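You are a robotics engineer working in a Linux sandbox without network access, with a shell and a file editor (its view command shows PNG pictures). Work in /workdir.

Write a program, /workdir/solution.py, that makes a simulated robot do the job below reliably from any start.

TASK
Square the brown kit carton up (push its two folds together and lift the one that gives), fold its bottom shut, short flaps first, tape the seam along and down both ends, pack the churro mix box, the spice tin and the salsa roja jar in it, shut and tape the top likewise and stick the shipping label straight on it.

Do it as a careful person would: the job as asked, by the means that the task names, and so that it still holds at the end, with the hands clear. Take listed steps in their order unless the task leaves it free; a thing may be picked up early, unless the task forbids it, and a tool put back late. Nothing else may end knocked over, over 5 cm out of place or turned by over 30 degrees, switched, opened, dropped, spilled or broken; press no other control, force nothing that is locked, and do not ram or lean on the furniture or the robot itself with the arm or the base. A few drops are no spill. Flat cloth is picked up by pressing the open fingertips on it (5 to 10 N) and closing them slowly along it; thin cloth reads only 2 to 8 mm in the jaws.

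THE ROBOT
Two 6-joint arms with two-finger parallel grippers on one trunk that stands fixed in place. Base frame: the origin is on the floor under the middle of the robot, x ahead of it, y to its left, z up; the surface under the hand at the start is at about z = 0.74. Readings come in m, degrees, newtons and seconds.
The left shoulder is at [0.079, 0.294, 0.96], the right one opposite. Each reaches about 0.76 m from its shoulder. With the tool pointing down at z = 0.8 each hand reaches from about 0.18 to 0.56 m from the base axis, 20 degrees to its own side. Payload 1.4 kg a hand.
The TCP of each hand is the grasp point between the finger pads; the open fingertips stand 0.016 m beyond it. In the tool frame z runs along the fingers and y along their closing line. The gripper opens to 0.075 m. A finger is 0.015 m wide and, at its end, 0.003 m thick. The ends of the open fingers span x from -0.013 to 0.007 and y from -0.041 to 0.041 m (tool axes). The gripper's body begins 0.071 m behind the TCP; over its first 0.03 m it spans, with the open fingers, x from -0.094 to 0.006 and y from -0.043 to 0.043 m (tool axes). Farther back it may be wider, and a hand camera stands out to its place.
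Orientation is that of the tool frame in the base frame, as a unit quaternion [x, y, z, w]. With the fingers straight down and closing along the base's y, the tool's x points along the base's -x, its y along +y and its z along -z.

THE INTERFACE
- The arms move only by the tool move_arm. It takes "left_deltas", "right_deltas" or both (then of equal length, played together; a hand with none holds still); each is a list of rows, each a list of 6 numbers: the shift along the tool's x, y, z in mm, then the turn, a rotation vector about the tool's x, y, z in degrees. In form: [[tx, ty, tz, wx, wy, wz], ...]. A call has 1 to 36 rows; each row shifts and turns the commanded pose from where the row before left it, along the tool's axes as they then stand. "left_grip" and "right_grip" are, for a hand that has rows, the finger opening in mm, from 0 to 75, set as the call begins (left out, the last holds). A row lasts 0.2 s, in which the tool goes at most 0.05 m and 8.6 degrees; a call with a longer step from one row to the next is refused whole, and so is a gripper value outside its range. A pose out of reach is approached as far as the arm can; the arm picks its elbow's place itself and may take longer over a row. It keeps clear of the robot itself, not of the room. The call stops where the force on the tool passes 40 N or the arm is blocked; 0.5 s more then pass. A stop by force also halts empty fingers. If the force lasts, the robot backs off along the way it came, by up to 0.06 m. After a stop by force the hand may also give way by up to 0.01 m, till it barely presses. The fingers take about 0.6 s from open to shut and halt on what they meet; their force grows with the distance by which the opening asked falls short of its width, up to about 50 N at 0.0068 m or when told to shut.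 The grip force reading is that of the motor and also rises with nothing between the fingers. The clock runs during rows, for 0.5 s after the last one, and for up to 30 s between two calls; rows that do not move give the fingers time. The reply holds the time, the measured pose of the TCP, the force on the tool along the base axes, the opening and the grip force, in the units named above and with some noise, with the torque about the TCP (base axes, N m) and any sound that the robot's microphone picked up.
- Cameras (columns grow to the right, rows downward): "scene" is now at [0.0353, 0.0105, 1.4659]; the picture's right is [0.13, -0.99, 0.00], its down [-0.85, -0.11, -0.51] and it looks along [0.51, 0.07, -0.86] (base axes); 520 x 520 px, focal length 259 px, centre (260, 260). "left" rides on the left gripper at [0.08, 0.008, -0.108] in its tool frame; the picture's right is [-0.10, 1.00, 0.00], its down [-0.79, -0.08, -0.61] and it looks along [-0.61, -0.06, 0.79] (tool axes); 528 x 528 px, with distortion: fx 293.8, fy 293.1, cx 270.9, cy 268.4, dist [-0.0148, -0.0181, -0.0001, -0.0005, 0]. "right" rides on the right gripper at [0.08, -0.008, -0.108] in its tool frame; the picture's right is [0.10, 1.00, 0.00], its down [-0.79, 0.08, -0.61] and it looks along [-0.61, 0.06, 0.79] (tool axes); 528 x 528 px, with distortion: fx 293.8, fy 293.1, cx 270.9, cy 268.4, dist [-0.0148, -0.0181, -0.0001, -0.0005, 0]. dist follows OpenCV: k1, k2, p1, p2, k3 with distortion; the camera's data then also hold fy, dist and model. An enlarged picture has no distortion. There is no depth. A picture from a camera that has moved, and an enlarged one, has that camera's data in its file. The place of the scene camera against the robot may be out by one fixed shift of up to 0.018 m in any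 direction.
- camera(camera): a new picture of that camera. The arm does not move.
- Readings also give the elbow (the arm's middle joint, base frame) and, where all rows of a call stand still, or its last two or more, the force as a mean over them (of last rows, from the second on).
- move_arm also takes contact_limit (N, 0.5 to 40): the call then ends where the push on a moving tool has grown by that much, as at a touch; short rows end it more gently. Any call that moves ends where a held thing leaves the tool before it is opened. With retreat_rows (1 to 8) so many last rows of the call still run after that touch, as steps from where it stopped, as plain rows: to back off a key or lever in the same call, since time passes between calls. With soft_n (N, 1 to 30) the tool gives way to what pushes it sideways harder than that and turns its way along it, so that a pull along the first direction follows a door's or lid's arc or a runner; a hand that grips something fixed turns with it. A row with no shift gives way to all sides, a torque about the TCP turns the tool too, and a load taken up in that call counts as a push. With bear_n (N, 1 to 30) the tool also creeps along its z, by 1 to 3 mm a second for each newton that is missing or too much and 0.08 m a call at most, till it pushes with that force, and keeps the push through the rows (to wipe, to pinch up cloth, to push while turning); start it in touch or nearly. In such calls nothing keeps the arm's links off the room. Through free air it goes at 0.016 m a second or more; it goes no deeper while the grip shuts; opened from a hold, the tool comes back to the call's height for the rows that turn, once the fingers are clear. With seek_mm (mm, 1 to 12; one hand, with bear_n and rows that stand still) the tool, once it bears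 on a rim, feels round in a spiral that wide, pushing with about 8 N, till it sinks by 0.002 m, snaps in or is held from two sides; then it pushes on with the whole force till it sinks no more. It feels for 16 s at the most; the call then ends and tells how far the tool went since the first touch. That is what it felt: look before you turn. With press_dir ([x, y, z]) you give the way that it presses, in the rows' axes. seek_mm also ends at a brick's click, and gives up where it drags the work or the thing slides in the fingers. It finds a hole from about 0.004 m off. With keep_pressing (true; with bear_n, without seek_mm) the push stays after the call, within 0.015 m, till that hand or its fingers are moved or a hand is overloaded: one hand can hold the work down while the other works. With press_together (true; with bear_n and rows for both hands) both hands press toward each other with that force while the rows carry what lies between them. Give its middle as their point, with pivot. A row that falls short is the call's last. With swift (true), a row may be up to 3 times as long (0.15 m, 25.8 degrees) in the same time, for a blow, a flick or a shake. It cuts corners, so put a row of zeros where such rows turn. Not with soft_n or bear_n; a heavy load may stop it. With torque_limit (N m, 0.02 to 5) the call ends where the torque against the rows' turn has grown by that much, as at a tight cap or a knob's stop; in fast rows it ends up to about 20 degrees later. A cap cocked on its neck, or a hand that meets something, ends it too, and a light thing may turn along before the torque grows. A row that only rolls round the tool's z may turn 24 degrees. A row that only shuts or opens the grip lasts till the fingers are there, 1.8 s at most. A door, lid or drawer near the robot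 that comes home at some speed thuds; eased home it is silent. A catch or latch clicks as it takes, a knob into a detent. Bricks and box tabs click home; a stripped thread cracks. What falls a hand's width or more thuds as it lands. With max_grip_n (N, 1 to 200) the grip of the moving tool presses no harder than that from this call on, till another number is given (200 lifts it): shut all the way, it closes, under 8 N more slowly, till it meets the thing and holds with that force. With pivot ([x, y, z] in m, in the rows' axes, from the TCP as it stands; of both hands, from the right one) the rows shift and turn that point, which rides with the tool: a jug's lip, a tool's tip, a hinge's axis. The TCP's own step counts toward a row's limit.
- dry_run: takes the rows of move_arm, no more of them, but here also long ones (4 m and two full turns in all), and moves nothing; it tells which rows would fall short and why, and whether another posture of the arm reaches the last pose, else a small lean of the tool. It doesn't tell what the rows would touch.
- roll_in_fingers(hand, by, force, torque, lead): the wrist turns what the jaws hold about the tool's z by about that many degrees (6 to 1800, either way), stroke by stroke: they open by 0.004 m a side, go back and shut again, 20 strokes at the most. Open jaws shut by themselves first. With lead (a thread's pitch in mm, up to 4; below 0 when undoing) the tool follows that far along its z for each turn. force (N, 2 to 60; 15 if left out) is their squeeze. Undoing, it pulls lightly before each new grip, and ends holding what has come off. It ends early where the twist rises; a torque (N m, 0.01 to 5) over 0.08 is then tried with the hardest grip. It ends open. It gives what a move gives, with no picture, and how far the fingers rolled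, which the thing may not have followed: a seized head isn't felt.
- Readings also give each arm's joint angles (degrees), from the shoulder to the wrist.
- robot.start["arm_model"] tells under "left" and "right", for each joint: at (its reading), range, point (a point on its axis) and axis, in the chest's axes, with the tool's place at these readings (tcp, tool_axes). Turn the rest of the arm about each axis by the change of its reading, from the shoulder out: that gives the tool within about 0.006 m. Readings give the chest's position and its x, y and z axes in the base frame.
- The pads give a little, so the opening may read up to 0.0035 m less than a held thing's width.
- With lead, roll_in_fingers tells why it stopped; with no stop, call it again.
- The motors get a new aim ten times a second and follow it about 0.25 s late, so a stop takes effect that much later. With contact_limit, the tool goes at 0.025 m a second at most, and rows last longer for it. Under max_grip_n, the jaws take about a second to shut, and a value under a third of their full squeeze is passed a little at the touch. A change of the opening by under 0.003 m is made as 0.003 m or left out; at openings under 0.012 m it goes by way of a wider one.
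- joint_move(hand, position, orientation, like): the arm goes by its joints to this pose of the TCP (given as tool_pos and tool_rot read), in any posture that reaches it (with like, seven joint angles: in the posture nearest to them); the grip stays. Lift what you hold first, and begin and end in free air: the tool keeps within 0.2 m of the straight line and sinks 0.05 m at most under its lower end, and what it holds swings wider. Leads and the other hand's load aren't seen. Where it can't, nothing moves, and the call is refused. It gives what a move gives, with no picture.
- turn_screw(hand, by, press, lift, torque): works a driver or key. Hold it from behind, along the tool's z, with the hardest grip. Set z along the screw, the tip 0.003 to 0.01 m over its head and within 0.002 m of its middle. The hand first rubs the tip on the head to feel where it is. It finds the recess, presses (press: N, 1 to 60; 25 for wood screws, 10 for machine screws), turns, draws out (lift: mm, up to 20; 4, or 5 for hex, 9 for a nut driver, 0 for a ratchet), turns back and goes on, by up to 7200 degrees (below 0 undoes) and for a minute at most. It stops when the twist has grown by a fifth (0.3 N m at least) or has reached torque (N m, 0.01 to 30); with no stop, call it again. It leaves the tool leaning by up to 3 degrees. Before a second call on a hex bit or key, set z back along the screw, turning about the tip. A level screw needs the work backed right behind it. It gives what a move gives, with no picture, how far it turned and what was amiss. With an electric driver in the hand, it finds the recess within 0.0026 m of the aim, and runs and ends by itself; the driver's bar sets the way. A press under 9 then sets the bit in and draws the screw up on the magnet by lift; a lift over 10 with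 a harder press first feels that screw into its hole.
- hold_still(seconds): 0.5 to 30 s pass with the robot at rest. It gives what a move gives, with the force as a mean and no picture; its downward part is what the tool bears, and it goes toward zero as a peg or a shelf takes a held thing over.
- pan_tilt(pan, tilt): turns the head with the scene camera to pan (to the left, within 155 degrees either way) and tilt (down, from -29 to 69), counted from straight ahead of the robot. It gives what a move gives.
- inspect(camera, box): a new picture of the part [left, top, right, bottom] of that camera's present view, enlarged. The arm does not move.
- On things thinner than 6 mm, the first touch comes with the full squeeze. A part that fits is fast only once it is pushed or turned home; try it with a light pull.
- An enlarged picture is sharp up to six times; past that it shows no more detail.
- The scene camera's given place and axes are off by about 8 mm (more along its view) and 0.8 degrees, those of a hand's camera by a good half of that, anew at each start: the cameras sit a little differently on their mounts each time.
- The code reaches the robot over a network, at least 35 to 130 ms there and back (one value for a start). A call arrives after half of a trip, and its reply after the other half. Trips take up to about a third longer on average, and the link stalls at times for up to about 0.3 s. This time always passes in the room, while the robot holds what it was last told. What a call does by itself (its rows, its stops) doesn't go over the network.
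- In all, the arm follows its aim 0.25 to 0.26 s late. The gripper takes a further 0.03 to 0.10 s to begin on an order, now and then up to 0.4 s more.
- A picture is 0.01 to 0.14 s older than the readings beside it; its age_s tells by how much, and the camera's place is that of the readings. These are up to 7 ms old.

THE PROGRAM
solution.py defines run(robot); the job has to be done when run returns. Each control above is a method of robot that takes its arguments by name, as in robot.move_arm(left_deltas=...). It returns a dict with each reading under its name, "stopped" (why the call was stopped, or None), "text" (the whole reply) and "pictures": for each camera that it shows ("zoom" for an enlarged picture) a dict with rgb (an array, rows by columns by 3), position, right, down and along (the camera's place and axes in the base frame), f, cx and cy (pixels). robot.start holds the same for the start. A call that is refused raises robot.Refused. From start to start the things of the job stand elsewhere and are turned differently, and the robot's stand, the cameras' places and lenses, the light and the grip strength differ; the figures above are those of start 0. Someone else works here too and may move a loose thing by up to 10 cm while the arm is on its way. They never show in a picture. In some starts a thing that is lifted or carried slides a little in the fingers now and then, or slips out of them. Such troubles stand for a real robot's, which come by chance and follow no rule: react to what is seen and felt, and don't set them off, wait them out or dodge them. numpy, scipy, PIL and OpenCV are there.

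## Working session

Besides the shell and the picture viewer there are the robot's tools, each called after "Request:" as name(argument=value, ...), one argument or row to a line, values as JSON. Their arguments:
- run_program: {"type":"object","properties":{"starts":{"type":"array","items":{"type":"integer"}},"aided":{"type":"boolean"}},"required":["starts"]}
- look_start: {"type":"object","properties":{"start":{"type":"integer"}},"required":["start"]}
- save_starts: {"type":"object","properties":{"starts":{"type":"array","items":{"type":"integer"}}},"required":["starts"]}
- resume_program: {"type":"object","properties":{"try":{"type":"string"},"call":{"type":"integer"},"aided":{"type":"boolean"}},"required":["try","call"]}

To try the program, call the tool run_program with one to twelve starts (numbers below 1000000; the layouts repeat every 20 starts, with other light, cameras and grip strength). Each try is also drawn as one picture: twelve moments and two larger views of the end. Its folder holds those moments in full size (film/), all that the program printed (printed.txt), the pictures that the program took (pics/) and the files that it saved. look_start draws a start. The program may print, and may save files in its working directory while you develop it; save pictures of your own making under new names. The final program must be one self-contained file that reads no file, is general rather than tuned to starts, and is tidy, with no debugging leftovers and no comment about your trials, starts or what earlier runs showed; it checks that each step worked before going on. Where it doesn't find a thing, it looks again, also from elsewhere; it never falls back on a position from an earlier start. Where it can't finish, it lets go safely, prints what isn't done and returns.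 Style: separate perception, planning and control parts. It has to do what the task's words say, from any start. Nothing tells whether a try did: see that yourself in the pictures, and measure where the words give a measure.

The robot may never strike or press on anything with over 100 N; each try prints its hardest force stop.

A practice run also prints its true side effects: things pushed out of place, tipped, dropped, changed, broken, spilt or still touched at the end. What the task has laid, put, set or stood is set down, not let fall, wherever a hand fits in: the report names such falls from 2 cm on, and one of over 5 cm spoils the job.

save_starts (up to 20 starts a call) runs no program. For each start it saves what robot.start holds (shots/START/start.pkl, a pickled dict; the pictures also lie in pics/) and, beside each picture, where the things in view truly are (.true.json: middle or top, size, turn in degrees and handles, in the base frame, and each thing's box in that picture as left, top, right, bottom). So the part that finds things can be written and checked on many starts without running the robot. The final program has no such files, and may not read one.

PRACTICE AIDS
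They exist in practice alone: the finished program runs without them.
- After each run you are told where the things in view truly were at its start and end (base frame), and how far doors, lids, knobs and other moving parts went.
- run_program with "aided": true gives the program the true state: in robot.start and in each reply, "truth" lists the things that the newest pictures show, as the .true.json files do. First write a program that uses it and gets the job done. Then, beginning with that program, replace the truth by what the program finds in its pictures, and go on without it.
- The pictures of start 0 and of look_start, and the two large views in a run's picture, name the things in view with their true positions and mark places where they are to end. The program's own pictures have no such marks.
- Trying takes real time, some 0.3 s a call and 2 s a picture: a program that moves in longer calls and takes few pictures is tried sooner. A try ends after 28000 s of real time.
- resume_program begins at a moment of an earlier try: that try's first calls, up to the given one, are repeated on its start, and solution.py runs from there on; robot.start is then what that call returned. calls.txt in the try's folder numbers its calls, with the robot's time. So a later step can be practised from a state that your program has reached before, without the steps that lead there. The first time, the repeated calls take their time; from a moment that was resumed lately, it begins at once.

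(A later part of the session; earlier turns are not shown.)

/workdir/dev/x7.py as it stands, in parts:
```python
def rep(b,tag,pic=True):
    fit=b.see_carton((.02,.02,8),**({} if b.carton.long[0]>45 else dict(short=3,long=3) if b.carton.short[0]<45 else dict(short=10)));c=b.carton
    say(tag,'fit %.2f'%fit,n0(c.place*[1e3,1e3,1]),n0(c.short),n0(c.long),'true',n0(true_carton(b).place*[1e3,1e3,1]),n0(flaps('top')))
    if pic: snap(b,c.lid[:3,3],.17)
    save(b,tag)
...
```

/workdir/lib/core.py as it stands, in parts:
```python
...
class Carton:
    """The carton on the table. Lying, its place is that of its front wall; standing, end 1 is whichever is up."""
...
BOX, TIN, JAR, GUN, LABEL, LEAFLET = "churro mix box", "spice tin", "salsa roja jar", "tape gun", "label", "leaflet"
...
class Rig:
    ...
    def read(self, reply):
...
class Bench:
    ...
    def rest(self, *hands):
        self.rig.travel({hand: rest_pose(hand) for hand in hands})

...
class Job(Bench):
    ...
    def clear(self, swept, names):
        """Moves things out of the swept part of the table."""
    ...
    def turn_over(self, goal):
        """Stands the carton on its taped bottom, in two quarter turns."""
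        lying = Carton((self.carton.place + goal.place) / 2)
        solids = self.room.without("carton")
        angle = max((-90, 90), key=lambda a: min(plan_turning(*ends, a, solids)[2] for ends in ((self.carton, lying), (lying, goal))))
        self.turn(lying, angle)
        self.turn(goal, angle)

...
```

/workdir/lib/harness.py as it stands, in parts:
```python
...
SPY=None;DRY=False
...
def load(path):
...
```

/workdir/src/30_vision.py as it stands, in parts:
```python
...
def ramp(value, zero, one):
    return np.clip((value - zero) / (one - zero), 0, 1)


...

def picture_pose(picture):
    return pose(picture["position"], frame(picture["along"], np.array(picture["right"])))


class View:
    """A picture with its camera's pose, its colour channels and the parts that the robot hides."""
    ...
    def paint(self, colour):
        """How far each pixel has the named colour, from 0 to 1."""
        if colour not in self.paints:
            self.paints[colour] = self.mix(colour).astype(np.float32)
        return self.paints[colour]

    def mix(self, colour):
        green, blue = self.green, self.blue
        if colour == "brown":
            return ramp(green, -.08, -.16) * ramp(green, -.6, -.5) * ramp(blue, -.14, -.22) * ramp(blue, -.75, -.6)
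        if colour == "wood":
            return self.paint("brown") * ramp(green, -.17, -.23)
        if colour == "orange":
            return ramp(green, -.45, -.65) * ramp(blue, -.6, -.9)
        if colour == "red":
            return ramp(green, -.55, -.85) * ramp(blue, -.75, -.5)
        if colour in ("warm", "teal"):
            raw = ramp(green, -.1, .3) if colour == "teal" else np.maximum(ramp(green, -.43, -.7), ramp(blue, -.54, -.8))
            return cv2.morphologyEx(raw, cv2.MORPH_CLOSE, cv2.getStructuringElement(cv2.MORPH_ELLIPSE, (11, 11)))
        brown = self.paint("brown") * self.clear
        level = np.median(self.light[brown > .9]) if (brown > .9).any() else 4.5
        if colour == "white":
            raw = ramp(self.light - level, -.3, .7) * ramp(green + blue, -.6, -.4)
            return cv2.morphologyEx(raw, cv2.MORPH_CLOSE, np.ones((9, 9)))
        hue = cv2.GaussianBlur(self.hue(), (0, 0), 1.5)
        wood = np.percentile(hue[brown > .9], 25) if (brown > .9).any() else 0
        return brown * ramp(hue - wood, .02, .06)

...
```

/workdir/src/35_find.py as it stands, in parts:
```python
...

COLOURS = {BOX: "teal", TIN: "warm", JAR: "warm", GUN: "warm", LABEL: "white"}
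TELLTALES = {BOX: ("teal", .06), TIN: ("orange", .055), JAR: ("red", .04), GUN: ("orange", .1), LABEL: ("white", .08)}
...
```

```bash
cd /workdir && cat src/75_roller* src/80_job*; cat dev/x7.py; cat lib/harness.py
```

```text
# ======================================================================================
# Control: the tape gun's roller
# ======================================================================================

LAYING = 6.5  # the force with which tape is rolled on


class Roller:
    """Guides the roller along the tape's way. Sight and touch tell by how much it is off its reckoned place."""

    def __init__(self, rig, carton):
        self.rig, self.carton = rig, carton
        self.error, self.doubt = np.zeros(3), .012 ** 2 * np.eye(3)
        self.drag = 0.

    def learn(self, direction, value, noise):
        gain = self.doubt @ direction / (direction @ self.doubt @ direction + noise ** 2)
        self.error = self.error + gain * (value - self.error @ direction)
        self.doubt = self.doubt - np.outer(gain, direction @ self.doubt)

    def sight(self):
        """Measures the gun with the scene camera; false if its hub is hidden."""
        gun = self.rig.tool(RIGHT) @ self.rig.loads[RIGHT].T
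        view = self.rig.view("scene", apply(gun, HUB) + .06 * CORNERS, bare=[RIGHT])
        values, directions, fit = find_hub(view, gun)
        if fit > SURE:
            for direction, value in zip(directions, values):
                self.learn(direction, value, .002)
        return fit > SURE

    def aim(self, along, elevation, off=0., force=0., drag=0.):
        gun, push = on_seam(self.carton, along, elevation, off)
        held = self.rig.loads[RIGHT].T
        way = np.cross(push, gun[:3, 2])
        return Aim(shifted(gun, -self.error) @ inv(held), force * push + drag * way, apply(held, ROLLER))

    def glide(self, *steps, speed=.12):
        """Takes the roller through places (along, elevation, off) without pressing."""
        self.rig.stroke({RIGHT: [self.aim(*step) for step in steps]}, speed=speed)

    def bear(self, along, elevation, force=LAYING, rolling=True):
        """Rolls to the place under the force, or comes down on it; true if tape was heard to run."""
        rig = self.rig
        rig.stroke({RIGHT: [self.aim(along, elevation, 0, force, rolling * self.drag)]}, speed=.1)
        gun, push = on_seam(self.carton, along, elevation)
        exerted = rig.exerted(RIGHT)
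        self.doubt = self.doubt + .003 ** 2 * np.outer(push, push)
        if exerted @ push > 1.5:
            self.learn(push, (self.error + rig.lag(RIGHT)) @ push, .001)
        self.drag = np.clip(exerted @ np.cross(push, gun[:3, 2]), -1.5, 2.5)
        return rig.heard("rip")

    def stick(self, start, end, elevation):
        """Presses tape on a wall and rolls it on; true if it took."""
        ran = self.bear(start, elevation, rolling=False)
        if not ran:
            ran = self.bear(start, elevation, LAYING + 1.5, rolling=False)
        return self.bear(end, elevation) or ran


# ======================================================================================
# Control: the steps of the job
# ======================================================================================

def in_step(steps):
    """From a list of aims for both hands to a list for each hand."""
    return {hand: [step[hand] for step in steps] for hand in HANDS}


class Job(Bench):
    def fixtures(self):
        return self.room.without("carton", GUN, *GOODS)

    def clear(self, swept, names):
        """Moves things out of the swept part of the table."""
        for name in names:
            balls, start = thing_balls(name, self.poses[name]), self.poses[name]
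            if swept.distance(balls[:, :3], balls[:, 3]) < .004:
                goals = free_places(name, start[:2, 3], self.table, self.room.without(name, "table"), swept, .35)
                costs = np.array([np.dot(gap(goal, start), [2, 1 / 300]) - 4 * goal[1, 3] * (name != GUN) for goal in goals])
                best = np.argsort(costs)[:500]
                self.carry(name, goals[best], costs[best])

    def stage_gun(self, grasp, swept):
        """Lays the gun clear of the swept part, so that it can be taken with the grasp for taping."""
        start, solids = self.poses[GUN], self.room.without(GUN)
        balls = thing_balls(GUN, start)
        if handling(RIGHT, start[None], grasp[None], solids)[0, 0] < .3 or swept.distance(balls[:, :3], balls[:, 3]) < .004:
            goals = free_places(GUN, start[:2, 3], self.table, solids[1:], swept, .3)
            goals = goals[handling(RIGHT, goals, grasp[None], solids)[:, 0] > .5]
            self.carry(GUN, goals, np.array([np.dot(gap(goal, start), [2, 1 / 200]) for goal in goals]), [RIGHT])

    def slide_flat(self, goal):
        """Draws the flat carton to the goal under the right hand's fingertips."""
        rig = self.rig
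        for _ in range(3):
            if np.linalg.norm((self.carton.place - goal.place) * [1, 1, .002]) < .018:
                return
            self.make_way(RIGHT)
            poses, score = plan_sliding(self.carton, goal, self.room.without("carton"))
            if score <= -9:
                raise Failure("the flat carton is out of reach")
            force = 6 * (.4 * unit(poses[-1][:3, 3] - poses[0][:3, 3]) - Z)
            rig.travel({RIGHT: shifted(poses[0], .03 * Z)}, {RIGHT: OPEN})
            rig.stroke({RIGHT: [poses[0], Aim(poses[0], -6 * Z), *(Aim(T, force) for T in poses[1:]),
                                poses[-1], shifted(poses[-1], .03 * Z)]}, speed=.08)
            rig.travel({RIGHT: shifted(rest_pose(RIGHT), .1 * Y)})
            self.note_carton(goal)
            self.see_carton((.08, .08, 30))

    def square(self, styles):
        """Pushes the folds together, lifts the right one and bends the corners past square until they stay so."""
        rig, carton = self.rig, self.carton
        rig.travel({hand: aim.T for hand, aim in skidding(carton, styles, .02, .04).items()}, {LEFT: 0, RIGHT: SKID})
        rig.stroke(in_step([skidding(carton, styles, .02, 0, 0, 3)]), speed=.08)
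        steps = [skidding(carton, styles, 0, 0, push, 3) for push in (0, 5, 8, 13)]
        for step, up, push in zip(steps[2:], (.04, .05), (8, 13)):
            step[RIGHT] = fold_aim(carton, RIGHT, styles[RIGHT], .257, up, (-push, 0))
        rig.stroke(in_step(steps), speed=.04)
        rig.stroke(in_step([raising(carton, styles, 35, 13), raising(carton, styles, 50, 9)]), speed=.06)
        if np.linalg.norm(np.subtract(*(apply(rig.tool(hand), FOLD_TIPS[hand]) for hand in HANDS))) > .348:
            raise Failure("the carton did not open")
        rig.stroke(in_step([raising(carton, styles, *step) for step in ((70, 5), (90, 3), (112, 3), (130, 3))]), speed=.08)
        rig.pause(5)
        steps = [raising(carton, styles, corner, 0, .018) for corner in (115, 95, 70)]
        rig.stroke(in_step(steps), speed=.15)
        self.note_carton(Carton(carton.place))
        self.see_carton(corner=8)
        rig.stroke({hand: [backed(aim.T, .04)] for hand, aim in steps[-1].items()})

    def turn(self, goal, angle):
        """Takes the carton by its ends, rolls it about its length and sets it down at the goal."""
        rig = self.rig
        poses, lengthwise, score = plan_turning(self.carton, goal, angle, self.room.without("carton"))
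        if score <= -9:
            raise Failure("no way to turn the carton")
        weight = CARTON_WEIGHT + sum(WEIGHTS[name] for name in self.packed)
        squeeze = SQUEEZE + weight / 2

        def aims(k, off=0., push=0., lift=0.):
            return {hand: Aim(shifted(poses[hand][k], -SIDE[hand] * off * lengthwise[k]), SIDE[hand] * push * lengthwise[k] + lift * Z)
                    for hand in HANDS}

        rig.travel({hand: aim.T for hand, aim in aims(0, .025).items()}, {LEFT: TURNING_GAPS[goal.stance], RIGHT: 0})
        rig.stroke(in_step([aims(0), aims(0, 0, squeeze)]), speed=.05)
        rig.stroke(in_step([aims(k, 0, squeeze, weight / 2) for k in range(1, len(lengthwise) - 1)] + [aims(-1, 0, squeeze)]), speed=.1)
        rig.stroke(in_step([aims(-1), aims(-1, .03)]), speed=.06)
        self.note_carton(goal)

    def turn_over(self, goal):
        """Stands the carton on its taped bottom, in two quarter turns."""
        lying = Carton((self.carton.place + goal.place) / 2)
        solids = self.room.without("carton")
        angle = max((-90, 90), key=lambda a: min(plan_turning(*ends, a, solids)[2] for ends in ((self.carton, lying), (lying, goal))))
        self.turn(lying, angle)
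        self.turn(goal, angle)

    def pack(self, name):
        """Sets one of the goods down on the carton's floor."""
        rig = self.rig
        beside = [s for other, T in self.packed.items() for s in thing_solids(other, self.carton.ground @ T)]
        grips, rooms = plan_packing_grasps(self.carton, name, beside)
        turned = symmetries(name)[:, None] @ grips
        picks = handling(LEFT, self.poses[name][None], turned.reshape(-1, 4, 4), self.room.without(name)).reshape(len(turned), -1)
        scores = graded(np.minimum(picks, .4), -100 * rooms)
        side, k = np.unravel_index(scores.argmax(), scores.shape)
        print("grasp", scores.max(), rooms[k], rooms.max(), picks[side, k])
        if not self.take(LEFT, name, turned[side, k]):
            raise Failure("missed")
        way, room = plan_packing_way(self.carton, name, grips[k], beside)
        rig.travel({LEFT: way[-1]})
        self.carton = self.carton.but(short=0., long=0.)
        self.see_carton((.01, .01, 4), short=3, long=3)
        way, room = plan_packing_way(self.carton, name, grips[k], beside)
        print("room", room)
        for legs in (way[-2:-4:-1], way[-4:1:-1], way[1::-1]):
            rig.stroke({LEFT: legs}, speed=.09)
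        rig.loads[LEFT] = None
        rig.grip({LEFT: gripped_width(name) + .012}, max_grip_n=200)
        self.packed[name] = resting_in(name, inv(self.carton.ground) @ way[0] @ inv(grips[k]))
        rig.stroke({LEFT: way[1:]}, speed=.15)

    def stick_label(self):
        """Takes the label by its overhang, lays it along the seam and presses it on."""
        rig = self.rig
        (pinch, held, spot, laying, taps), score = plan_label(self.poses[LABEL], self.carton, self.room.without(LABEL, "carton"))
        rig.travel({LEFT: backed(pinch, .045)}, {LEFT: PINCH_GAP})
        rig.stroke({LEFT: [pinch]}, speed=.08)
        rig.grip({LEFT: 0}, wait=.6)
        del self.room.solids[LABEL]
        rig.stroke({LEFT: [shifted(pinch, .015 * Z), shifted(pinch, .07 * Z)]}, speed=.06)
        rig.loads[LEFT] = Load(LABEL, held)
        rig.travel({LEFT: laying[0]})
        rig.stroke({LEFT: laying[1:]}, speed=.05)
        rig.loads[LEFT] = None
        rig.travel({RIGHT: shifted(taps[0], .03 * Z)}, {RIGHT: .04})
        rig.stroke({RIGHT: [taps[0], Aim(taps[0], -TAPPING * Z)]}, speed=.08)
        rig.grip({LEFT: .008})
        away = shifted(laying[-1], -.03 * spot[:3, 1])
        rig.stroke({LEFT: [away, shifted(away, .04 * Z)]}, speed=.05)
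        self.rest(LEFT)
        for width in (.056, .016):
            rig.stroke({RIGHT: [shifted(rig.aims[RIGHT].T, .012 * Z)]}, openings={RIGHT: width})
            rig.stroke({RIGHT: [aim for T in taps for aim in (shifted(T, .01 * Z), T, Aim(T, -TAPPING * Z), Aim(T, -TAPPING * Z), shifted(T, .01 * Z))]})
            taps = taps[::-1]

    def fold(self, hand, poses, pushes, force, backing, widths=None, finger=0):
        """Folds a flap from its first touch on with the force that it takes; `backing` aims the other hand against that."""
        rig, before = self.rig, [(poses[0], 0., pushes[0], 0)]
        for k in range(1, len(poses)):
            steps = before + [(poses[k], force, pushes[k], k)]
            rig.stroke({hand: [Aim(T, f * (push - .15 * Z), fingertip(widths[n], finger) if finger else fingertip()) for T, f, push, n in steps],
                        OTHER[hand]: [backing(-f * push * [1, 1, 0]) for _, f, push, _ in steps]},
                       speed=.1, openings={hand: widths[k]} if finger else None)
            force, before = np.clip(force + .8 * rig.lacking(hand, pushes[k]), 3, 12), []
        return force

    def fold_short_flaps(self, deepest, seconds):
        """Creases the short flaps one after the other, then bends both past level until they stay level."""
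        rig = self.rig
        poses, pushes, score = plan_short_flaps(self.carton, deepest, self.room.without("carton"))
        if score <= -9:
            raise Failure("no way to fold the short flaps")
        rig.travel({LEFT: poses[LEFT][0], RIGHT: poses[RIGHT][2]}, dict.fromkeys(HANDS, FOLDING_GAP))
        forces = {RIGHT: self.fold(RIGHT, poses[RIGHT][3:7], pushes[RIGHT][3:7], 4.5, lambda level: Aim(poses[LEFT][1], level))}

        def holding(level):
            return Aim(poses[RIGHT][6], level + max(.9 * forces[RIGHT] - level @ pushes[RIGHT][6], 0) / pushes[RIGHT][6][2] * Z)

        rig.stroke({LEFT: [poses[LEFT][1], poses[LEFT][2]], RIGHT: [holding(0 * Z)]})
        forces[LEFT] = self.fold(LEFT, poses[LEFT][3:7], pushes[LEFT][3:7], forces[RIGHT], holding)
        force = np.mean(list(forces.values()))
        for k in (7, 8, 9, 9):
            rig.stroke({hand: [Aim(poses[hand][k], force * pushes[hand][k])] for hand in HANDS}, speed=.1)
            force = np.clip(force + .8 * np.mean([rig.lacking(hand, pushes[hand][k]) for hand in HANDS]), 2, 8)
        rig.pause(seconds)
        rig.stroke({hand: [*poses[hand][[8, 7, 6, 4]], shifted(poses[hand][4], .04 * Z)] for hand in HANDS}, speed=.15)
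        self.note_carton(self.carton.but(short=90))

    def shut_long_flaps(self):
        """Folds the far long flap, then the near one; the left hand stays on both of them."""
        rig = self.rig
        plan, score = plan_long_flaps(self.carton, self.room.without("carton"))
        if score <= -9:
            raise Failure("no way to fold the long flaps")
        (far, far_pushes), grip, (near, near_pushes) = plan
        rig.travel({LEFT: shifted(grip, .065 * Z), RIGHT: far[0]}, {LEFT: NEAR_FLAP[0, 2], RIGHT: 0})
        rig.stroke({LEFT: [grip]})
        rig.grip({LEFT: .001}, max_grip_n=200)
        force = self.fold(RIGHT, far[1:], far_pushes[1:], 6.5, lambda level: Aim(grip, level - 5 * Z))
        rig.stroke({LEFT: [grip], RIGHT: [Aim(far[-1], -20 * Z)]})
        rig.grip({LEFT: NEAR_FLAP[0, 2]})
        finger = np.sign(near[0][:3, 1] @ -near_pushes[0])
        self.fold(LEFT, near, near_pushes, force, lambda level: Aim(far[-1], .75 * level - 20 * Z), NEAR_FLAP[:, 2], finger)
        rig.stroke({LEFT: [Aim(near[-1], -17 * Z)], RIGHT: [backed(far[-1], .05)]}, speed=.1)
        self.note_carton(self.carton.but(long=90))

    def tape(self):
        """Runs one strip up the right wall, along the seam and down the left wall, and cuts it."""
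        rig = self.rig
        self.see_carton((.012, .012, 8))
        roller = Roller(rig, self.carton)
        rig.travel({RIGHT: roller.aim(-TAIL, FIRST_WALL, .035).T})
        roller.sight()
        roller.glide((-TAIL, FIRST_WALL, .012))
        brink = END + BEND + .012
        if not roller.stick(-TAIL, -brink, FIRST_WALL):
            raise Failure("the tape did not take on the right wall")
        roller.glide((-brink, FIRST_WALL), (-END - BEND, 110, .008), (-END - BEND / 2, 106, .012), (-END + .016, 100, .012))
        roller.bear(-END + .016, 100, rolling=False)
        roller.bear(-.065, 95)
        roller.bear(-.02, 92)
        self.lift_left()
        for along, elevation in ((.02, 68), (.06, 40), (END - .014, LAST_WALL)):
            roller.bear(along, elevation)
        roller.glide((END - .014, LAST_WALL), (END + BEND / 2, LAST_WALL, .012), (brink, LAST_WALL, .012))
        hold, score, _ = plan_taping(self.carton, self.room.without("carton"))
        if score <= -9:
            raise Failure("no way to hold the carton against the roller")
        rig.travel({LEFT: shifted(hold, .03 * Z)}, {LEFT: 0})
        rig.stroke({LEFT: [hold, Aim(hold, -16 * Z)]})
        if not roller.stick(brink, TAIL, LAST_WALL):
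            raise Failure("the tape did not take on the left wall")
        roller.glide((TAIL, LAST_WALL), (TAIL + .01, LAST_WALL, .008))
        self.lift_left()
        roller.glide((TAIL + .015, 40, .008), (TAIL + .015, 65, .02), (TAIL + .015, 65, .05))

    def lift_left(self):
        hold = self.rig.aims[LEFT].T
        self.rig.stroke({LEFT: [hold, shifted(hold, .04 * Z)]}, speed=.15)
        self.rest(LEFT)
def rep(b,tag,pic=True):
    fit=b.see_carton((.02,.02,8),**({} if b.carton.long[0]>45 else dict(short=3,long=3) if b.carton.short[0]<45 else dict(short=10)));c=b.carton
    say(tag,'fit %.2f'%fit,n0(c.place*[1e3,1e3,1]),n0(c.short),n0(c.long),'true',n0(true_carton(b).place*[1e3,1e3,1]),n0(flaps('top')))
    if pic: snap(b,c.lid[:3,3],.17)
    save(b,tag)
def body(robot,s=None):
    b=load('/workdir/runs/032_start42/ck_down.pkl');trace(b);watch(b);rig=b.rig;home=b.poses[GUN]
    print({n:n0(place_of(T)*[1e3,1e3,1]) for n,T in b.poses.items()})
    b.turn_over(Carton((.42,-.04,-80),ON_BOTTOM));b.rest(RIGHT);rep(b,'flipped')
    for n in GOODS:
        b.pack(n);t=tr(n)
        say(n,t and (n0(apply(inv(true_carton(b).ground),t[0])*1e3),t[1]-true_carton(b).place[2],t[2]),n0(b.packed[n][:3,3]*1e3));rep(b,n[:3])
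    b.turn(Carton((.43,-.165,-82),ON_BOTTOM),0);rep(b,'shifted',False)
    b.fold_short_flaps(133,25);rep(b,'short')
    b.shut_long_flaps();say('long',n0(flaps('top')));save(b,'held')
    say('take',b.take(RIGHT,GUN,TAPING_GRASP));b.tape();b.put(RIGHT,home);b.rest(RIGHT);rep(b,'taped')
    b.stick_label();b.rest(RIGHT);say(tr('shipping label','centre','yaw','tilt','foot_top_z'));rep(b,'labelled')
"""dev harness: logging, checkpoints for resume"""
import os,re,sys,time,pickle,contextlib,traceback,glob
import numpy as np, cv2
from core import *
np.set_printoptions(precision=3,suppress=True,linewidth=200)
class Spy:
    def __init__(s,robot,n=0): s.r=robot;s.start=robot.start;s.Refused=robot.Refused;s.n=n;s.truth={};s.clock=0;s.see(robot.start)
    def see(s,rep):
        s.clock=rep.get('clock',s.clock)
        t=rep.get('truth') or []
        if isinstance(t,dict): t=t.get('things',[])
        for x in t: s.truth[x['name']]=x
    def __getattr__(s,name):
        f=getattr(s.r,name)
        def call(**k):
            try: rep=f(**k)
            finally: s.n+=1
            s.see(rep)
            if rep.get('stopped'): print('  !stopped',name,rep['stopped'])
            return rep
        return call
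SPY=None;DRY=False
def start_no():
    m=re.search(r'start(\d+)',os.getcwd());return int(m.group(1)) if m else -1
def say(*a): print(f'[{SPY.n} {SPY.clock:.0f}s]',*a)
def save(job,tag):
    r=job.rig.robot;job.rig.robot=None
    pickle.dump((job,SPY.n,SPY.truth),open(f'ck_{tag}.pkl','wb'));job.rig.robot=r;say('checkpoint',tag)
def load(path):
    job,SPY.n,SPY.truth=pickle.load(open(path,'rb'));job.rig.robot=SPY
    if not hasattr(job,'packed'): job.packed={}
    if DRY:
        m=SPY.r;m.job=job;Bench.belief=lambda b:b.carton and b.carton.faces();rig=job.rig;m.T={h:rig.tool(h) for h in HANDS};m.th.update(job.poses);m.w=dict(rig.widths)
        for h,l in rig.loads.items(): m.held[h]=l and (l.name,l.T)
        rig.calibration=Calibration();rig.commanded=dict(m.T);rig.read(m.reply());rig.scene=m.start['pictures']['scene']
    elif 'left_tool_pos' in SPY.start: job.rig.read(SPY.start)
    return job
def snap(job,p,r=.2,tag=''):
    v=job.rig.view('scene',CORNERS*r*[1,1,.5]+p);cv2.imwrite(f'snap_{SPY.n:03d}{tag}.png',v.rgb[...,::-1]);return v
def tr(name,*keys):
    t=SPY.truth.get(name)
    return t and [t.get(k) for k in keys or ('centre','yaw','tilt')]
def flaps(end):
    return [SPY.truth.get(f'brown kit carton {w} {end} flap',{}).get('now') for w in WALLS]
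def corner():
    for k,t in SPY.truth.items():
        if 'left wall' in k: return t['now']
        if 'back wall' in k: return 180-t['now']
def main(robot,body):
    global SPY
    SPY=Spy(robot)
    with open('log.txt','w',buffering=1) as f, contextlib.redirect_stdout(f):
        try: body(SPY)
        except Exception: traceback.print_exc(limit=-4,file=f)
        say('end')
TRACE=None
def n0(v): return '['+' '.join('%.0f'%x if x is not None else '-' for x in v)+']'
def trace(job):
    """logs every move to trace.txt"""
    global TRACE
    TRACE=open('trace.txt','a',buffering=1);send=Rig.send
    def logged(rig,commands,*a,**k):
        names=[f.name for f in traceback.extract_stack()[:-1] if f.name not in('send','logged','main','run','<module>')][-3:]
        try: send(rig,commands,*a,**k)
        finally:
            G=job.carton.ground[:3,:3] if job.carton else np.eye(3);t=''
            for h in commands:
                A=rig.aims[h];t+=f" {h[0].upper()} lag{n0((apply(rig.tool(h),A.at)-apply(A.T,A.at))@G*1e3)} F{n0(np.array(rig.reply[h+'_contact_force'])@G)} w{rig.widths[h]*1e3:.0f}"
            c=tr('brown kit carton');end='top' if job.carton and job.carton.stance==ON_BOTTOM else 'bottom'
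            snd=' '.join(re.findall(r'[^.\n]*(?:heard|ound:|microphone)[^.\n]*',rig.reply['text']))
            if c: t+=f" | {n0(np.array(c[0])*1e3)} {c[1]:.0f} {c[2]} c{corner() or 0:.0f} {n0(flaps(end))}"
            print(f"{SPY.n} {SPY.clock:.0f}s {'/'.join(names)}{t} {snd} {rig.reply['stopped'] or ''}",file=TRACE)
    Rig.send=logged
def hsnap(job,hand,tag='h'): cv2.imwrite(f'snap_{SPY.n+1:03d}{tag}.png',job.rig.view(hand).rgb[...,::-1])
def true_carton(job):
    t=tr('brown kit carton')
    if not t: return job.carton
    c=job.carton;yaw=c.place[2]+wrap(t[1]-c.place[2],180);p=np.array(t[0])[:2]
    n=heading(yaw+90)[:2];p=p+.077*n*np.sign((c.place[:2]-p)@n);return c.but(place=(p[0],p[1],yaw))
def true_gun(job):
    """corrects the load pose by the truth (gun not flat)"""
    rig=job.rig;g=SPY.truth['red tape gun'];T=rig.tool(RIGHT)@rig.loads[RIGHT].T;h,c=apply(inv(T),[g['handles'][0],g['centre']])
    a=unit([.094,.017,0]);b=unit(c-h);ax=np.cross(a,b);D=pose(h,turn(np.degrees(ax)));say('gun error',n0(h*1e3),n0(np.degrees(ax)));rig.loads[RIGHT].T=rig.loads[RIGHT].T@D
def look_at(hand,target,facing,solids,other,dist=(.45,.65)):
    r=np.random.default_rng(0);S=unit(r.normal(0,1,(20000,3)));S=S[(S@facing<-.25)&(S[:,2]<-.1)&(S[:,0]<.35)]
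    P=np.array([placed(frame(s,unit(r.normal(0,1,3)))@frame(unit([-.7,0,.79]),X).T,EYE,target-r.uniform(*dist)*s) for s in S]);m=merit(hand,P[:,None],hand_balls(OPEN),solids,.03);P,S=P[m>.5],S[m>.5]
    d=apart(arm_balls(hand,inverse(hand,P)[0],hand_balls(OPEN)),other);k=np.argmax(np.minimum(d,.05)*20-.5*np.abs(S@facing+.65));say('look',S[k],d[k]);return P[k]
def hzoom(job,hand,p,r):
    rig=job.rig
    if not hasattr(rig,'hv') or hand not in rig.hv: rig.hv={hand:rig.view(hand)}
    v=rig.hv[hand];v.readings=dict(rig.readings);v.T=rig.calibration.camera_pose(v);uv=v.project(np.array([p]))[0];d=np.linalg.norm(p-v.T[:3,3]);k=int(293*r/d);uv=np.clip(uv,k,527-k)
    pic=rig.robot.inspect(camera=hand,box=[int(uv[0]-k),int(uv[1]-k),int(uv[0]+k),int(uv[1]+k)])['pictures']['zoom'];cv2.imwrite(f'snap_{SPY.n:03d}h.png',pic['rgb'][...,::-1])
def watch(job):
    """logs the roller's steps"""
    for name in ('bear','glide','sight'):
        def wrapd(r,*a,f=getattr(Roller,name),name=name,**k):
            out=f(r,*a,**k);rig=r.rig;c=r.carton;G=rig.tool(RIGHT)@rig.loads[RIGHT].T;g=SPY.truth.get('red tape gun');t=''
            if g:
                tc=true_carton(job);h,m=np.array(g['handles'][0]),np.array(g['centre']);d=m-apply(G,[.094,.017,0]);t=n0(apply(inv(tc.lid),apply(G,ROLLER)+d+(d-(h-G[:3,3]))*1.4)*1e3)+' box'+n0((tc.place-c.place)*[1e3,1e3,1])
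            say(name,np.round(a[-1] if name=='glide' else a,3),out,'at',n0(apply(inv(c.lid),apply(G,ROLLER)+r.error)*1e3),'true',t,'F',n0(rig.exerted(RIGHT)@c.lid[:3,:3]),'e',n0(r.error@c.lid[:3,:3]*1e3));return out
        setattr(Roller,name,wrapd)
def ends(job):
    rig=job.rig;c=job.carton
    for h in HANDS:
        rig.travel({h:look_at(h,apply(c.lid,[-END*SIDE[h],0,-.02]),-SIDE[h]*c.lid[:3,0],job.room.without(),rig.body(OTHER[h]),(.25,.4))},{h:OPEN});hsnap(job,h,h[0]);job.rest(h)
    snap(job,c.lid[:3,3])
```

```bash
cd /workdir && ls runs/033_start42 runs/033_start42/pics | tail -40; df -h . | tail -1; cat build.sh mk.sh dry.py; cat lg tr
```

```text
calls.txt
ck_chu.pkl
ck_flipped.pkl
ck_spi.pkl
film
film.png
log.txt
pics
printed.txt
snap_158.png
snap_172.png
snap_186.png
solution.py
trace.txt

runs/033_start42/pics:
181_zoom.json
181_zoom.png
193_zoom.json
193_zoom.png
194_zoom.json
194_zoom.png
196_left.json
196_left.png
202_zoom.json
202_zoom.png
208_zoom.json
208_zoom.png
209_zoom.json
209_zoom.png
211_left.json
211_left.png
217_zoom.json
217_zoom.png
223_zoom.json
223_zoom.png
224_zoom.json
224_zoom.png
227_left.json
227_left.png
/dev/vda        252G  2.6G   79G   4% /
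#!/bin/sh
/workdir/mk.sh
( echo "import sys; sys.path.insert(0,'/workdir/lib')"; echo "from harness import *"; cat $1; echo; echo "def run(robot): main(robot, body)" ) > /workdir/solution.py
#!/bin/sh
cat /workdir/src/[0-9]*.py > /workdir/lib/core.py
import os;os.environ['OMP_NUM_THREADS']=os.environ['OPENBLAS_NUM_THREADS']='1'
import sys;sys.path.insert(0,'/workdir/lib');sys.path.insert(0,'/workdir')
import harness as H,traceback,cv2
cv2.setNumThreads(1)
from mock import *
import solution
H.DRY=True
for s in map(int,sys.argv[1:]):
    d=f'/tmp/dry/start{s}';os.system(f'rm -rf {d}');os.makedirs(d);os.chdir(d)
    m=Mock(LAY[s]);H.SPY=H.Spy(m);print('==',s)
    try: solution.body(H.SPY)
    except Exception: traceback.print_exc(limit=-3,file=sys.stdout)
    print('== time',round(m.t),'cpu',round(m.compute),'pics',m.pics,'beyond',m.worst[:6],flush=True)
#!/bin/sh
# lg RUN START [pattern] [width]
sed 's/np.float64//g; s/array//g; s/  */ /g; s/\[ /[/g; s/ \]/]/g; s/,//g; s/\. / /g; s/\.\]/]/g; s/[()]//g' /workdir/runs/*$1_start$2/log.txt | grep -E "${3:-.}" | grep -v '^ *[~^]*$' | cut -c1-${4:-170}
#!/bin/sh
# tr RUN START [pattern] [width]
cat /workdir/runs/*$1_*$2/trace.txt | grep -E "${3:-.}" | cut -c1-${4:-190}
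```

```bash
cd /workdir && python - <<'E'
import re
p='src/30_vision.py';s=open(p).read()
old=s[s.index('        if colour in ("warm", "teal"):'):s.index('        brown = self.paint("brown") * self.clear')]
new='''        if colour == "warm":
            return closed(np.maximum(ramp(green, -.43, -.7), ramp(blue, -.54, -.8)))
        if colour == "warm lump":
            return rounded(self.paint("warm"))
        if colour == "teal":
            return rounded(closed(ramp(green, -.1, .3)))
'''
s=s.replace(old,new)
s=s.replace('''def picture_pose(picture):''','''def closed(paint):
    """Paints over print and other fine marks."""
    return cv2.morphologyEx(paint, cv2.MORPH_CLOSE, cv2.getStructuringElement(cv2.MORPH_ELLIPSE, (11, 11)))


def rounded(paint):
    """Fills the holes and bays that glare leaves in each patch."""
    filled = np.zeros(paint.shape, np.uint8)
    for outline in cv2.findContours((paint > .5).astype(np.uint8), cv2.RETR_EXTERNAL, cv2.CHAIN_APPROX_SIMPLE)[0]:
        cv2.fillConvexPoly(filled, cv2.convexHull(outline), 1)
    return np.maximum(paint, cv2.erode(filled, np.ones((3, 3), np.uint8)))


def picture_pose(picture):''')
open(p,'w').write(s)
p='src/35_find.py';s=open(p).read()
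s=s.replace('TIN: "warm", JAR: "warm",','TIN: "warm lump", JAR: "warm lump",')
open(p,'w').write(s)
p='lib/harness.py';s=open(p).read()
s+='''
def keep_views():
    """saves each view with its pose and the truth, for offline vision work"""
    view=Rig.view
    def logged(rig,*a,**k):
        v=view(rig,*a,**k)
        if not DRY: pickle.dump((dict(camera=v.camera,T=v.T,K=v.K,dist=v.dist,mount=v.mount,readings=v.readings,clear=v.clear.astype(bool),png=cv2.imencode('.png',v.rgb)[1]),SPY.truth,
            [f.name for f in traceback.extract_stack()[:-1]][-4:],JOB and (JOB.carton,JOB.poses)),open(f'view_{SPY.n:03d}.pkl','wb'))
        return v
    Rig.view=logged
JOB=None
def get_view(path):
    d,truth,names,state=pickle.load(open(path,'rb'));K=d['K']
    v=View(d['camera'],dict(rgb=cv2.imdecode(d['png'],1),f=K[0,0],fy=K[1,1],cx=K[0,2],cy=K[1,2],dist=d['dist']),d['T'])
    v.clear=d['clear'].astype(np.float32);v.mount=d['mount'];v.readings=d['readings'];v.truth=truth;v.names=names;v.state=state;return v
'''
s=s.replace('''    global TRACE
    TRACE=open''','''    global TRACE,JOB
    JOB=job;keep_views()
    TRACE=open''')
open(p,'w').write(s)
E
./mk.sh; cat > /tmp/t1.py <<'E'
import sys;sys.path.insert(0,'/workdir/lib')
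from harness import *
import json
rgb=cv2.imread('/workdir/runs/033_start42/pics/227_left.png')[...,::-1].copy();j=json.load(open('/workdir/runs/033_start42/pics/227_left.json'))
j['rgb']=rgb;v=View('left',j,np.eye(4))
cv2.imwrite('/tmp/a.png',np.hstack([rgb[...,::-1],np.dstack([v.paint('warm lump')*255]*3).astype(np.uint8)])[100:450])
E
python /tmp/t1.py; cat dev/x2.py; tail -5 runs/033_start42/log.txt
```

```text
import harness as H
def prepare(b):
    rig=b.rig;c0=b.carton
    c,styles=plan_squaring(c0,b.table,b.fixtures());lying=Carton(c.place);best=(-9,);G=gun_grasp(1,0);W=END+.064
    for x,y,yaw in ((.42,-.12,-90),(.44,-.13,-90),(.40,-.14,-90),(.44,-.07,-75),(.45,-.13,-65)):
        goal=Carton((x,y,yaw),ON_FLAPS)
        if x<b.table[0]+.1 or clearance(surface_points(goal.faces()),.03,b.fixtures()[1:])<0: continue
        t,s1=plan_turning(turning_path(lying,goal,-90),b.fixtures(),True)
        s2=max(plan_folding(goal.but(short=90),w,(-20,20,55,90),b.fixtures())[2] for w in (LONG,LONG[::-1]))
        say('goal?',goal.place,s1,s2)
        if min(s1,s2)>best[0]: best=min(s1,s2),goal,t
        if best[0]>.25: break
    goal=best[1];sw=Swept();sw.add_strokes(squaring_strokes(c,styles));sw.add_strokes(best[2]);sw.add_faces(c.faces());sw.add_faces(goal.faces())
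    for q in np.linspace(c0.place,c.place,5): sw.add_faces(c.but(place=q).faces())
    b.clear(sw,[TIN,BOX,JAR]);b.stage_gun(G,sw);b.slide_flat(c);save(b,'clear')
    b.square(styles);say('square',b.carton.place,b.carton.corner,corner());b.turn(goal,-90);say('stands',b.carton.place,b.carton.corner,tr('brown kit carton'),corner());save(b,'turned')
def flaps_test(b,var):
    rig=b.rig;c=b.carton;angles=(-20,20,55,90,(130,115,140)[var%3]);F=(6,8)[var%2]
    f,push,s=plan_folding(c,SHORT,angles,b.room.without('carton'));say('short',s)
    A=lambda k,F:{h:Aim(f[h][k],F*push[h][k]) for h in HANDS}
    rig.travel({h:f[h][0] for h in HANDS},{LEFT:0,RIGHT:0})
    for k in range(1,5): rig.stroke(in_step([A(k,F*min(1,angles[k]/50))]),speed=.08)
    snap(b,c.lid[:3,3])
    for hold in (0,6):
        if hold: rig.stroke(in_step([A(3,0),A(4,F)]),speed=.08);rig.pause(hold);say('held',flaps('bottom'))
        rig.stroke(in_step([A(k,0) for k in (4,3,2,1)]));say('free',hold,flaps('bottom'),flaps('top'),corner())
    rig.stroke({h:[shifted(f[h][1],.04*Z)] for h in HANDS})
    b.note_carton(c.but(short=85.));fit=b.see_carton(corner=4,short=15);c=b.carton;say('seen',fit,c.place,c.corner,c.short);snap(b,c.lid[:3,3]);save(b,'short')
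    angles=(-20,20,55,90);plans={w:plan_folding(c,w,angles,b.room.without('carton')) for w in (LONG,LONG[::-1])};walls=max(plans,key=lambda w:plans[w][2]);f,push,s=plans[walls];say('long',walls,s)
    if s<=-9:
        c=c.but(short=90);plans={w:plan_folding(c,w,angles,b.room.without('carton')) for w in (LONG,LONG[::-1])};walls=max(plans,key=lambda w:plans[w][2]);f,push,s=plans[walls];say('long',walls,s)
    rig.travel({h:f[h][0] for h in HANDS})
    for k in range(1,4): rig.stroke(in_step([A(k,(F+2)*min(1,angles[k]/50))]),speed=.08)
    rig.pause(4);say('long held',flaps('bottom'),flaps('top'));snap(b,c.lid[:3,3])
    rig.stroke({LEFT:[f[LEFT][k] for k in (3,2,1)]+[shifted(f[LEFT][1],.05*Z)]});say('left free',flaps('bottom'))
    G=gun_grasp(1,0);W=END+.064
    P=np.array([on_seam(c,a,e)[0]@G for a,e in ((-W,100),(-END,95),(-.02,90))]);B=np.vstack([hand_balls(.022),thing_balls(GUN,inv(G))]);m,r=arm_balls(RIGHT,inverse(RIGHT,P)[0],B);m2,r2=rig.body(RIGHT)
    S,s=plan_holding(c,-.065,0,.045,(np.vstack([m.reshape(-1,3),m2]),np.r_[np.tile(r,len(P)),r2-.015]),b.room.without('carton'));say('hold',s)
    end=on_flap(c,walls[0],90,.051)[0];arc=[shifted(S[1],on_flap(c,walls[0],a,.051)[0]-end) for a in (10,40,65,90)]
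    b.note_carton(c.but(short=90,long=90));rig.travel({LEFT:shifted(arc[0],.05*Z)},{LEFT:.045})
    rig.stroke({LEFT:[arc[0]]+[Aim(T,(F+2)*on_flap(c,walls[0],a,0)[1]) for T,a in zip(arc[1:],(40,65,90))]+[Aim(S[1],-(15,20)[var%2]*Z)]},speed=.08)
    rig.stroke({RIGHT:[f[RIGHT][3],shifted(f[RIGHT][3],.06*Z)]});say('left holds',flaps('bottom'),flaps('top'))
    say('take',b.take(RIGHT,GUN,G));fit=b.see_carton();say('seen',fit,b.carton.place,tr('brown kit carton'),flaps('bottom'));snap(b,c.lid[:3,3]);save(b,'gun')
def tape_test(b,var):
    rig=b.rig;c=b.carton;L=rig.loads[RIGHT].T;W=END+.064;el=(100,120,90)[var%3];Fw=(3,5)[var%2];Ft=(5,8)[var//2%2]
    def A(a,e,F=0,off=0): T,n=on_seam(c,a,e,off);return Aim(T@inv(L),F*n,apply(L,ROLLER))
    def rep(tag,a,hand=False):
        say(tag,tr('red tape gun','handles','tilt'),[k for k in H.SPY.truth if 'tape' in k or 'strip' in k],flaps('bottom'));snap(b,apply(c.lid,[-a*.6,0,0]),.16)
        if hand: hsnap(b,LEFT)
    rig.travel({RIGHT:A(-W,el,0,.035).T});rig.settle(RIGHT);rep('near',-W)
    rig.stroke({RIGHT:[A(-W,el),A(-W,el,Fw)]},speed=.04,wait=.4);rep('wall',-W)
    rig.stroke({RIGHT:[A(-END-.019,el,Fw)]},speed=.04);rep('edge',-W)
    rig.stroke({RIGHT:[A(-END-.01,el-5,Fw*.6),A(-END,95,Fw*.6),A(-END+.03,90,Ft)]},speed=.04)
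    rig.stroke({RIGHT:[A(-.02,90,Ft)]},speed=.05);rep('top',0)
    T=rig.aims[LEFT].T;rig.stroke({LEFT:[T,shifted(T,.07*Z)]},speed=.08)
    look=placed(frame(unit([.3,-.75,-.5]),-Z)@frame(SIGHT,X).T,EYE,c.lid[:3,3]+[-.12,.42,.16])
    rig.travel({LEFT:look if inverse(LEFT,look)[1]>0 else rest_pose(LEFT)});rep('alone',0,True)
    rig.stroke({RIGHT:[A(.05,60,Ft)]},speed=.05);rig.stroke({RIGHT:[A(END-.01,35,Ft)]},speed=.05);rep('far',END,True)
    rig.stroke({RIGHT:[A(END+.005,30,2),A(END+.019,30,1)]},speed=.04);rig.stroke({RIGHT:[A(W,30,1)]},speed=.04);rep('down',END,True)
    for e in (45,60,75): rig.stroke({RIGHT:[A(W+.005,e,0,.003+max(e-45,0)*.0007)]},speed=.04);rep(f'tilt {e}',END,True)
    rig.stroke({RIGHT:[A(W+.03,60,0,.03)]},speed=.04);rep('pull',END,True)
    rig.stroke({RIGHT:[A(W,50,0,.06),shifted(A(W,50,0,.06).T,.1*Z)]},speed=.06);rep('away',END,True)
    rig.travel({RIGHT:shifted(b.poses[GUN]@inv(L),.1*Z)});rep('end',0,True)
def body(robot,s=None):
    s=start_no() if s is None else s
    Bench.belief=lambda b:b.carton and b.carton.faces()
    b=Job(robot);trace(b)
    if H.DRY: robot.r.job=b
    b.survey();var=s//20+3*(s%20==1)
    prepare(b);flaps_test(b,var);tape_test(b,var)
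    ~~~~~~^^^
  File "/workdir/lib/core.py", line 2047, in pack
    raise Failure("missed")
core.Failure: missed
[188 328s] end
```

View /tmp/a.png

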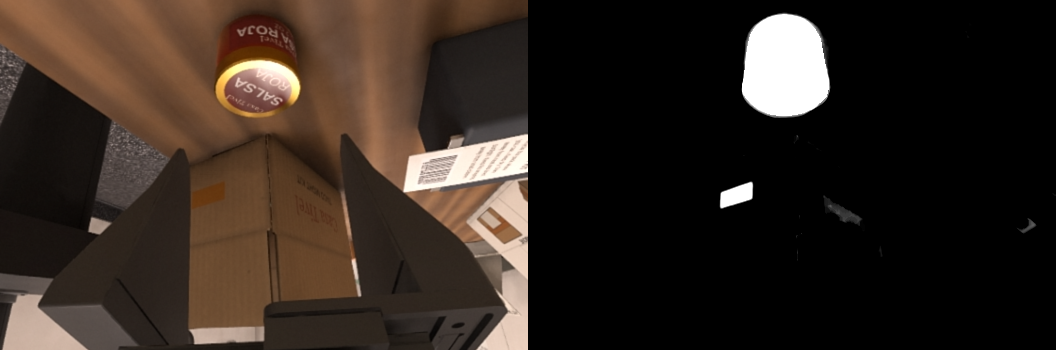

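```bash
cd /workdir && python - <<'E'
s=open('dev/x7.py').read()
s=s.replace("032_start42/ck_down.pkl","033_start42/ck_spi.pkl")
s=s.replace("    b.turn_over(Carton((.42,-.04,-80),ON_BOTTOM));b.rest(RIGHT);rep(b,'flipped')\n","").replace("for n in GOODS:","for n in [JAR]:")
open('dev/x8.py','w').write(s)
E
./build.sh dev/x8.py; python dry.py 2 | tail -30
```

```text
== 2
{'churro mix box': '[585 279 -90]', 'spice tin': '[367 295 -1]', 'salsa roja jar': '[466 175 -90]', 'tape gun': '[412 -645 30]', 'label': '[605 74 -90]'}
grasp 1.2022981210742862 0.008022981210742863 0.008022981210742863 1.0
room [0.007 0.008 0.01  0.017 0.025 0.025 0.025]
[198 19s] salsa roja jar ('[-208 129 20]', np.float64(199.0), 0) [54 39 28]
[199 19s] sal fit 0.74 [382 -55 -79] [-0 -1] [-2 1] true [391 -53 -78] [-1 -0 1 1]
[200 19s] checkpoint sal
[205 30s] shifted fit 0.89 [429 -165 -82] [-0 -1] [-1 1] true [391 -53 -78] [-1 -0 1 1]
[205 30s] checkpoint shifted
[220 72s] short fit 0.86 [430 -165 -82] [62 90] [-1 1] true [391 -53 -78] [-1 -0 1 1]
[221 72s] checkpoint short
[236 92s] long [-1 -0 1 1]
[236 92s] checkpoint held
[241 99s] take True
[244 105s] sight [] False at [176 20 -25] true [396 108 -62] box[-40 114 5] F [-0 -2 -4] e [0 0 0]
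[245 106s] glide [ -0.185 112.      0.012] None at [152 21 -23] true [396 108 -61] box[-40 114 5] F [-0 -1 -3] e [0 0 0]
[246 107s] bear [ -0.185 112.   ] False at [71 -15 -25] true [401 99 -47] box[-40 114 5] F [3 -5 -1] e [0 0 0]
[247 108s] bear [ -0.185 112.      8.   ] False at [57 -24 -24] true [402 98 -44] box[-40 114 5] F [6 -8 1] e [0 0 0]
[248 109s] bear [ -0.145 112.   ] False at [72 -10 23] true [400 99 -47] box[-40 114 5] F [2 -5 -1] e [0 0 0]
Traceback (most recent call last):
  File "/workdir/dry.py", line 11, in <module>
    try: solution.body(H.SPY)
         ~~~~~~~~~~~~~^^^^^^^
  File "/workdir/solution.py", line 17, in body
    say('take',b.take(RIGHT,GUN,TAPING_GRASP));b.tape();b.put(RIGHT,home);b.rest(RIGHT);rep(b,'taped')
                                               ~~~~~~^^
  File "/workdir/lib/core.py", line 2162, in tape
    raise Failure("the tape did not take on the right wall")
core.Failure: the tape did not take on the right wall
== time 109 cpu 4 pics 11 beyond []
```

Request:
resume_program(
  try="033_start42",
  call=186,
  aided=true,
)

```text
start 42: the program ran to its end; ended at 417 s after 45 calls; force stops 0; side effects: tk carton back top is still touched; tk carton front top is still touched; picture: runs/034_start42/film.png
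truly, at the start (base frame, m): brown kit carton middle [0.5, -0.18, 0.742], turned -90.0 degrees; churro mix box middle [0.492, 0.045, 0.759], turned -94.0 degrees; brown kit carton inside top [0.455, -0.18, 0.818], turned -90.0 degrees; spice tin middle [0.384, 0.017, 0.756], turned -20.0 degrees; salsa roja jar middle [0.474, 0.177, 0.76], turned 121.0 degrees; shipping label middle [0.615, 0.075, 0.815], turned -90.0 degrees; brown kit carton front bottom flap middle [0.411, -0.18, 0.742], turned to 0.0 degrees (shut 90.0, open 0.0); brown kit carton left bottom flap middle [0.415, -0.145, 0.748], turned to 0.0 degrees (shut 90.0, open 0.0); brown kit carton back bottom flap middle [0.411, -0.33, 0.751], turned to 0.0 degrees (shut 90.0, open 0.0); brown kit carton left wall middle [0.5, -0.145, 0.748], turned to 2.0 degrees (shut 90.0, open 0.0); brown kit carton back wall middle [0.5, -0.33, 0.751], turned to 178.0 degrees (shut 90.0, open 0.0); brown kit carton front top flap middle [0.589, -0.18, 0.742], turned to 0.0 degrees (shut 90.0, open 0.0); brown kit carton left top flap middle [0.585, -0.145, 0.748], turned to 0.0 degrees (shut 90.0, open 0.0); brown kit carton back top flap middle [0.589, -0.33, 0.751], turned to 0.0 degrees (shut 90.0, open 0.0); label feeder middle [0.641, 0.075, 0.777], turned -90.0 degrees; red tape gun middle [0.529, -0.591, 0.769], turned 10.0 degrees
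truly, at the end (base frame, m): brown kit carton middle [0.521, -0.143, 0.792], turned -87.0 degrees; churro mix box middle [0.49, -0.132, 0.766], turned 93.0 degrees; spice tin middle [0.408, -0.197, 0.763], turned -80.0 degrees; salsa roja jar middle [0.495, -0.212, 0.768], turned 150.0 degrees; shipping label middle [0.615, 0.075, 0.815], turned -90.0 degrees; brown kit carton back top flap middle [0.368, -0.153, 0.881], turned to 1.3 degrees (shut 90.0, open 0.0); brown kit carton front top flap middle [0.52, -0.143, 0.881], turned to 1.1 degrees (shut 90.0, open 0.0); brown kit carton left top flap middle [0.44, -0.071, 0.854], turned to 66.6 degrees (shut 90.0, open 0.0); brown kit carton right top flap middle [0.448, -0.23, 0.864], turned to 49.9 degrees (shut 90.0, open 0.0); brown kit carton back wall middle [0.367, -0.153, 0.792], turned to 90.9 degrees (shut 90.0, open 0.0); brown kit carton left wall middle [0.438, -0.036, 0.792], turned to 89.1 degrees (shut 90.0, open 0.0); brown kit carton right wall middle [0.45, -0.259, 0.792], turned to 89.1 degrees (shut 90.0, open 0.0); brown kit carton front bottom flap middle [0.482, -0.145, 0.742], turned to 90.0 degrees (shut 90.0, open 0.0); brown kit carton right bottom flap middle [0.447, -0.221, 0.745], turned to 89.7 degrees (shut 90.0, open 0.0); label feeder middle [0.641, 0.075, 0.777], turned -90.0 degrees; carton leaflet middle [0.839, -0.275, 0.873], turned -90.0 degrees
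truly, parts that move: brown kit carton front bottom flap turns from 90 (shut) to 0 (open) degrees: 0 at the start, 0 to 90.5 on the way, 90 at the end; brown kit carton left bottom flap turns from 90 (shut) to 0 (open) degrees: 0 at the start, 0 to 94.3 on the way, 89.7 at the end; brown kit carton back bottom flap turns from 90 (shut) to 0 (open) degrees: 0 at the start, 0 to 90.1 on the way, 90 at the end; brown kit carton left wall turns from 90 (shut) to 0 (open) degrees: 2 at the start, 2 to 89.1 on the way, 89.1 at the end; brown kit carton back wall turns from 90 (shut) to 0 (open) degrees: 178 at the start, 90.9 to 178 on the way, 90.9 at the end; brown kit carton front top flap turns from 90 (shut) to 0 (open) degrees: 0 at the start, -9.1 to 5 on the way, 1.1 at the end; brown kit carton left top flap turns from 90 (shut) to 0 (open) degrees: 0 at the start, 0 to 111.3 on the way, 66.6 at the end; brown kit carton back top flap turns from 90 (shut) to 0 (open) degrees: 0 at the start, 0 to 2.9 on the way, 1.3 at the end
```

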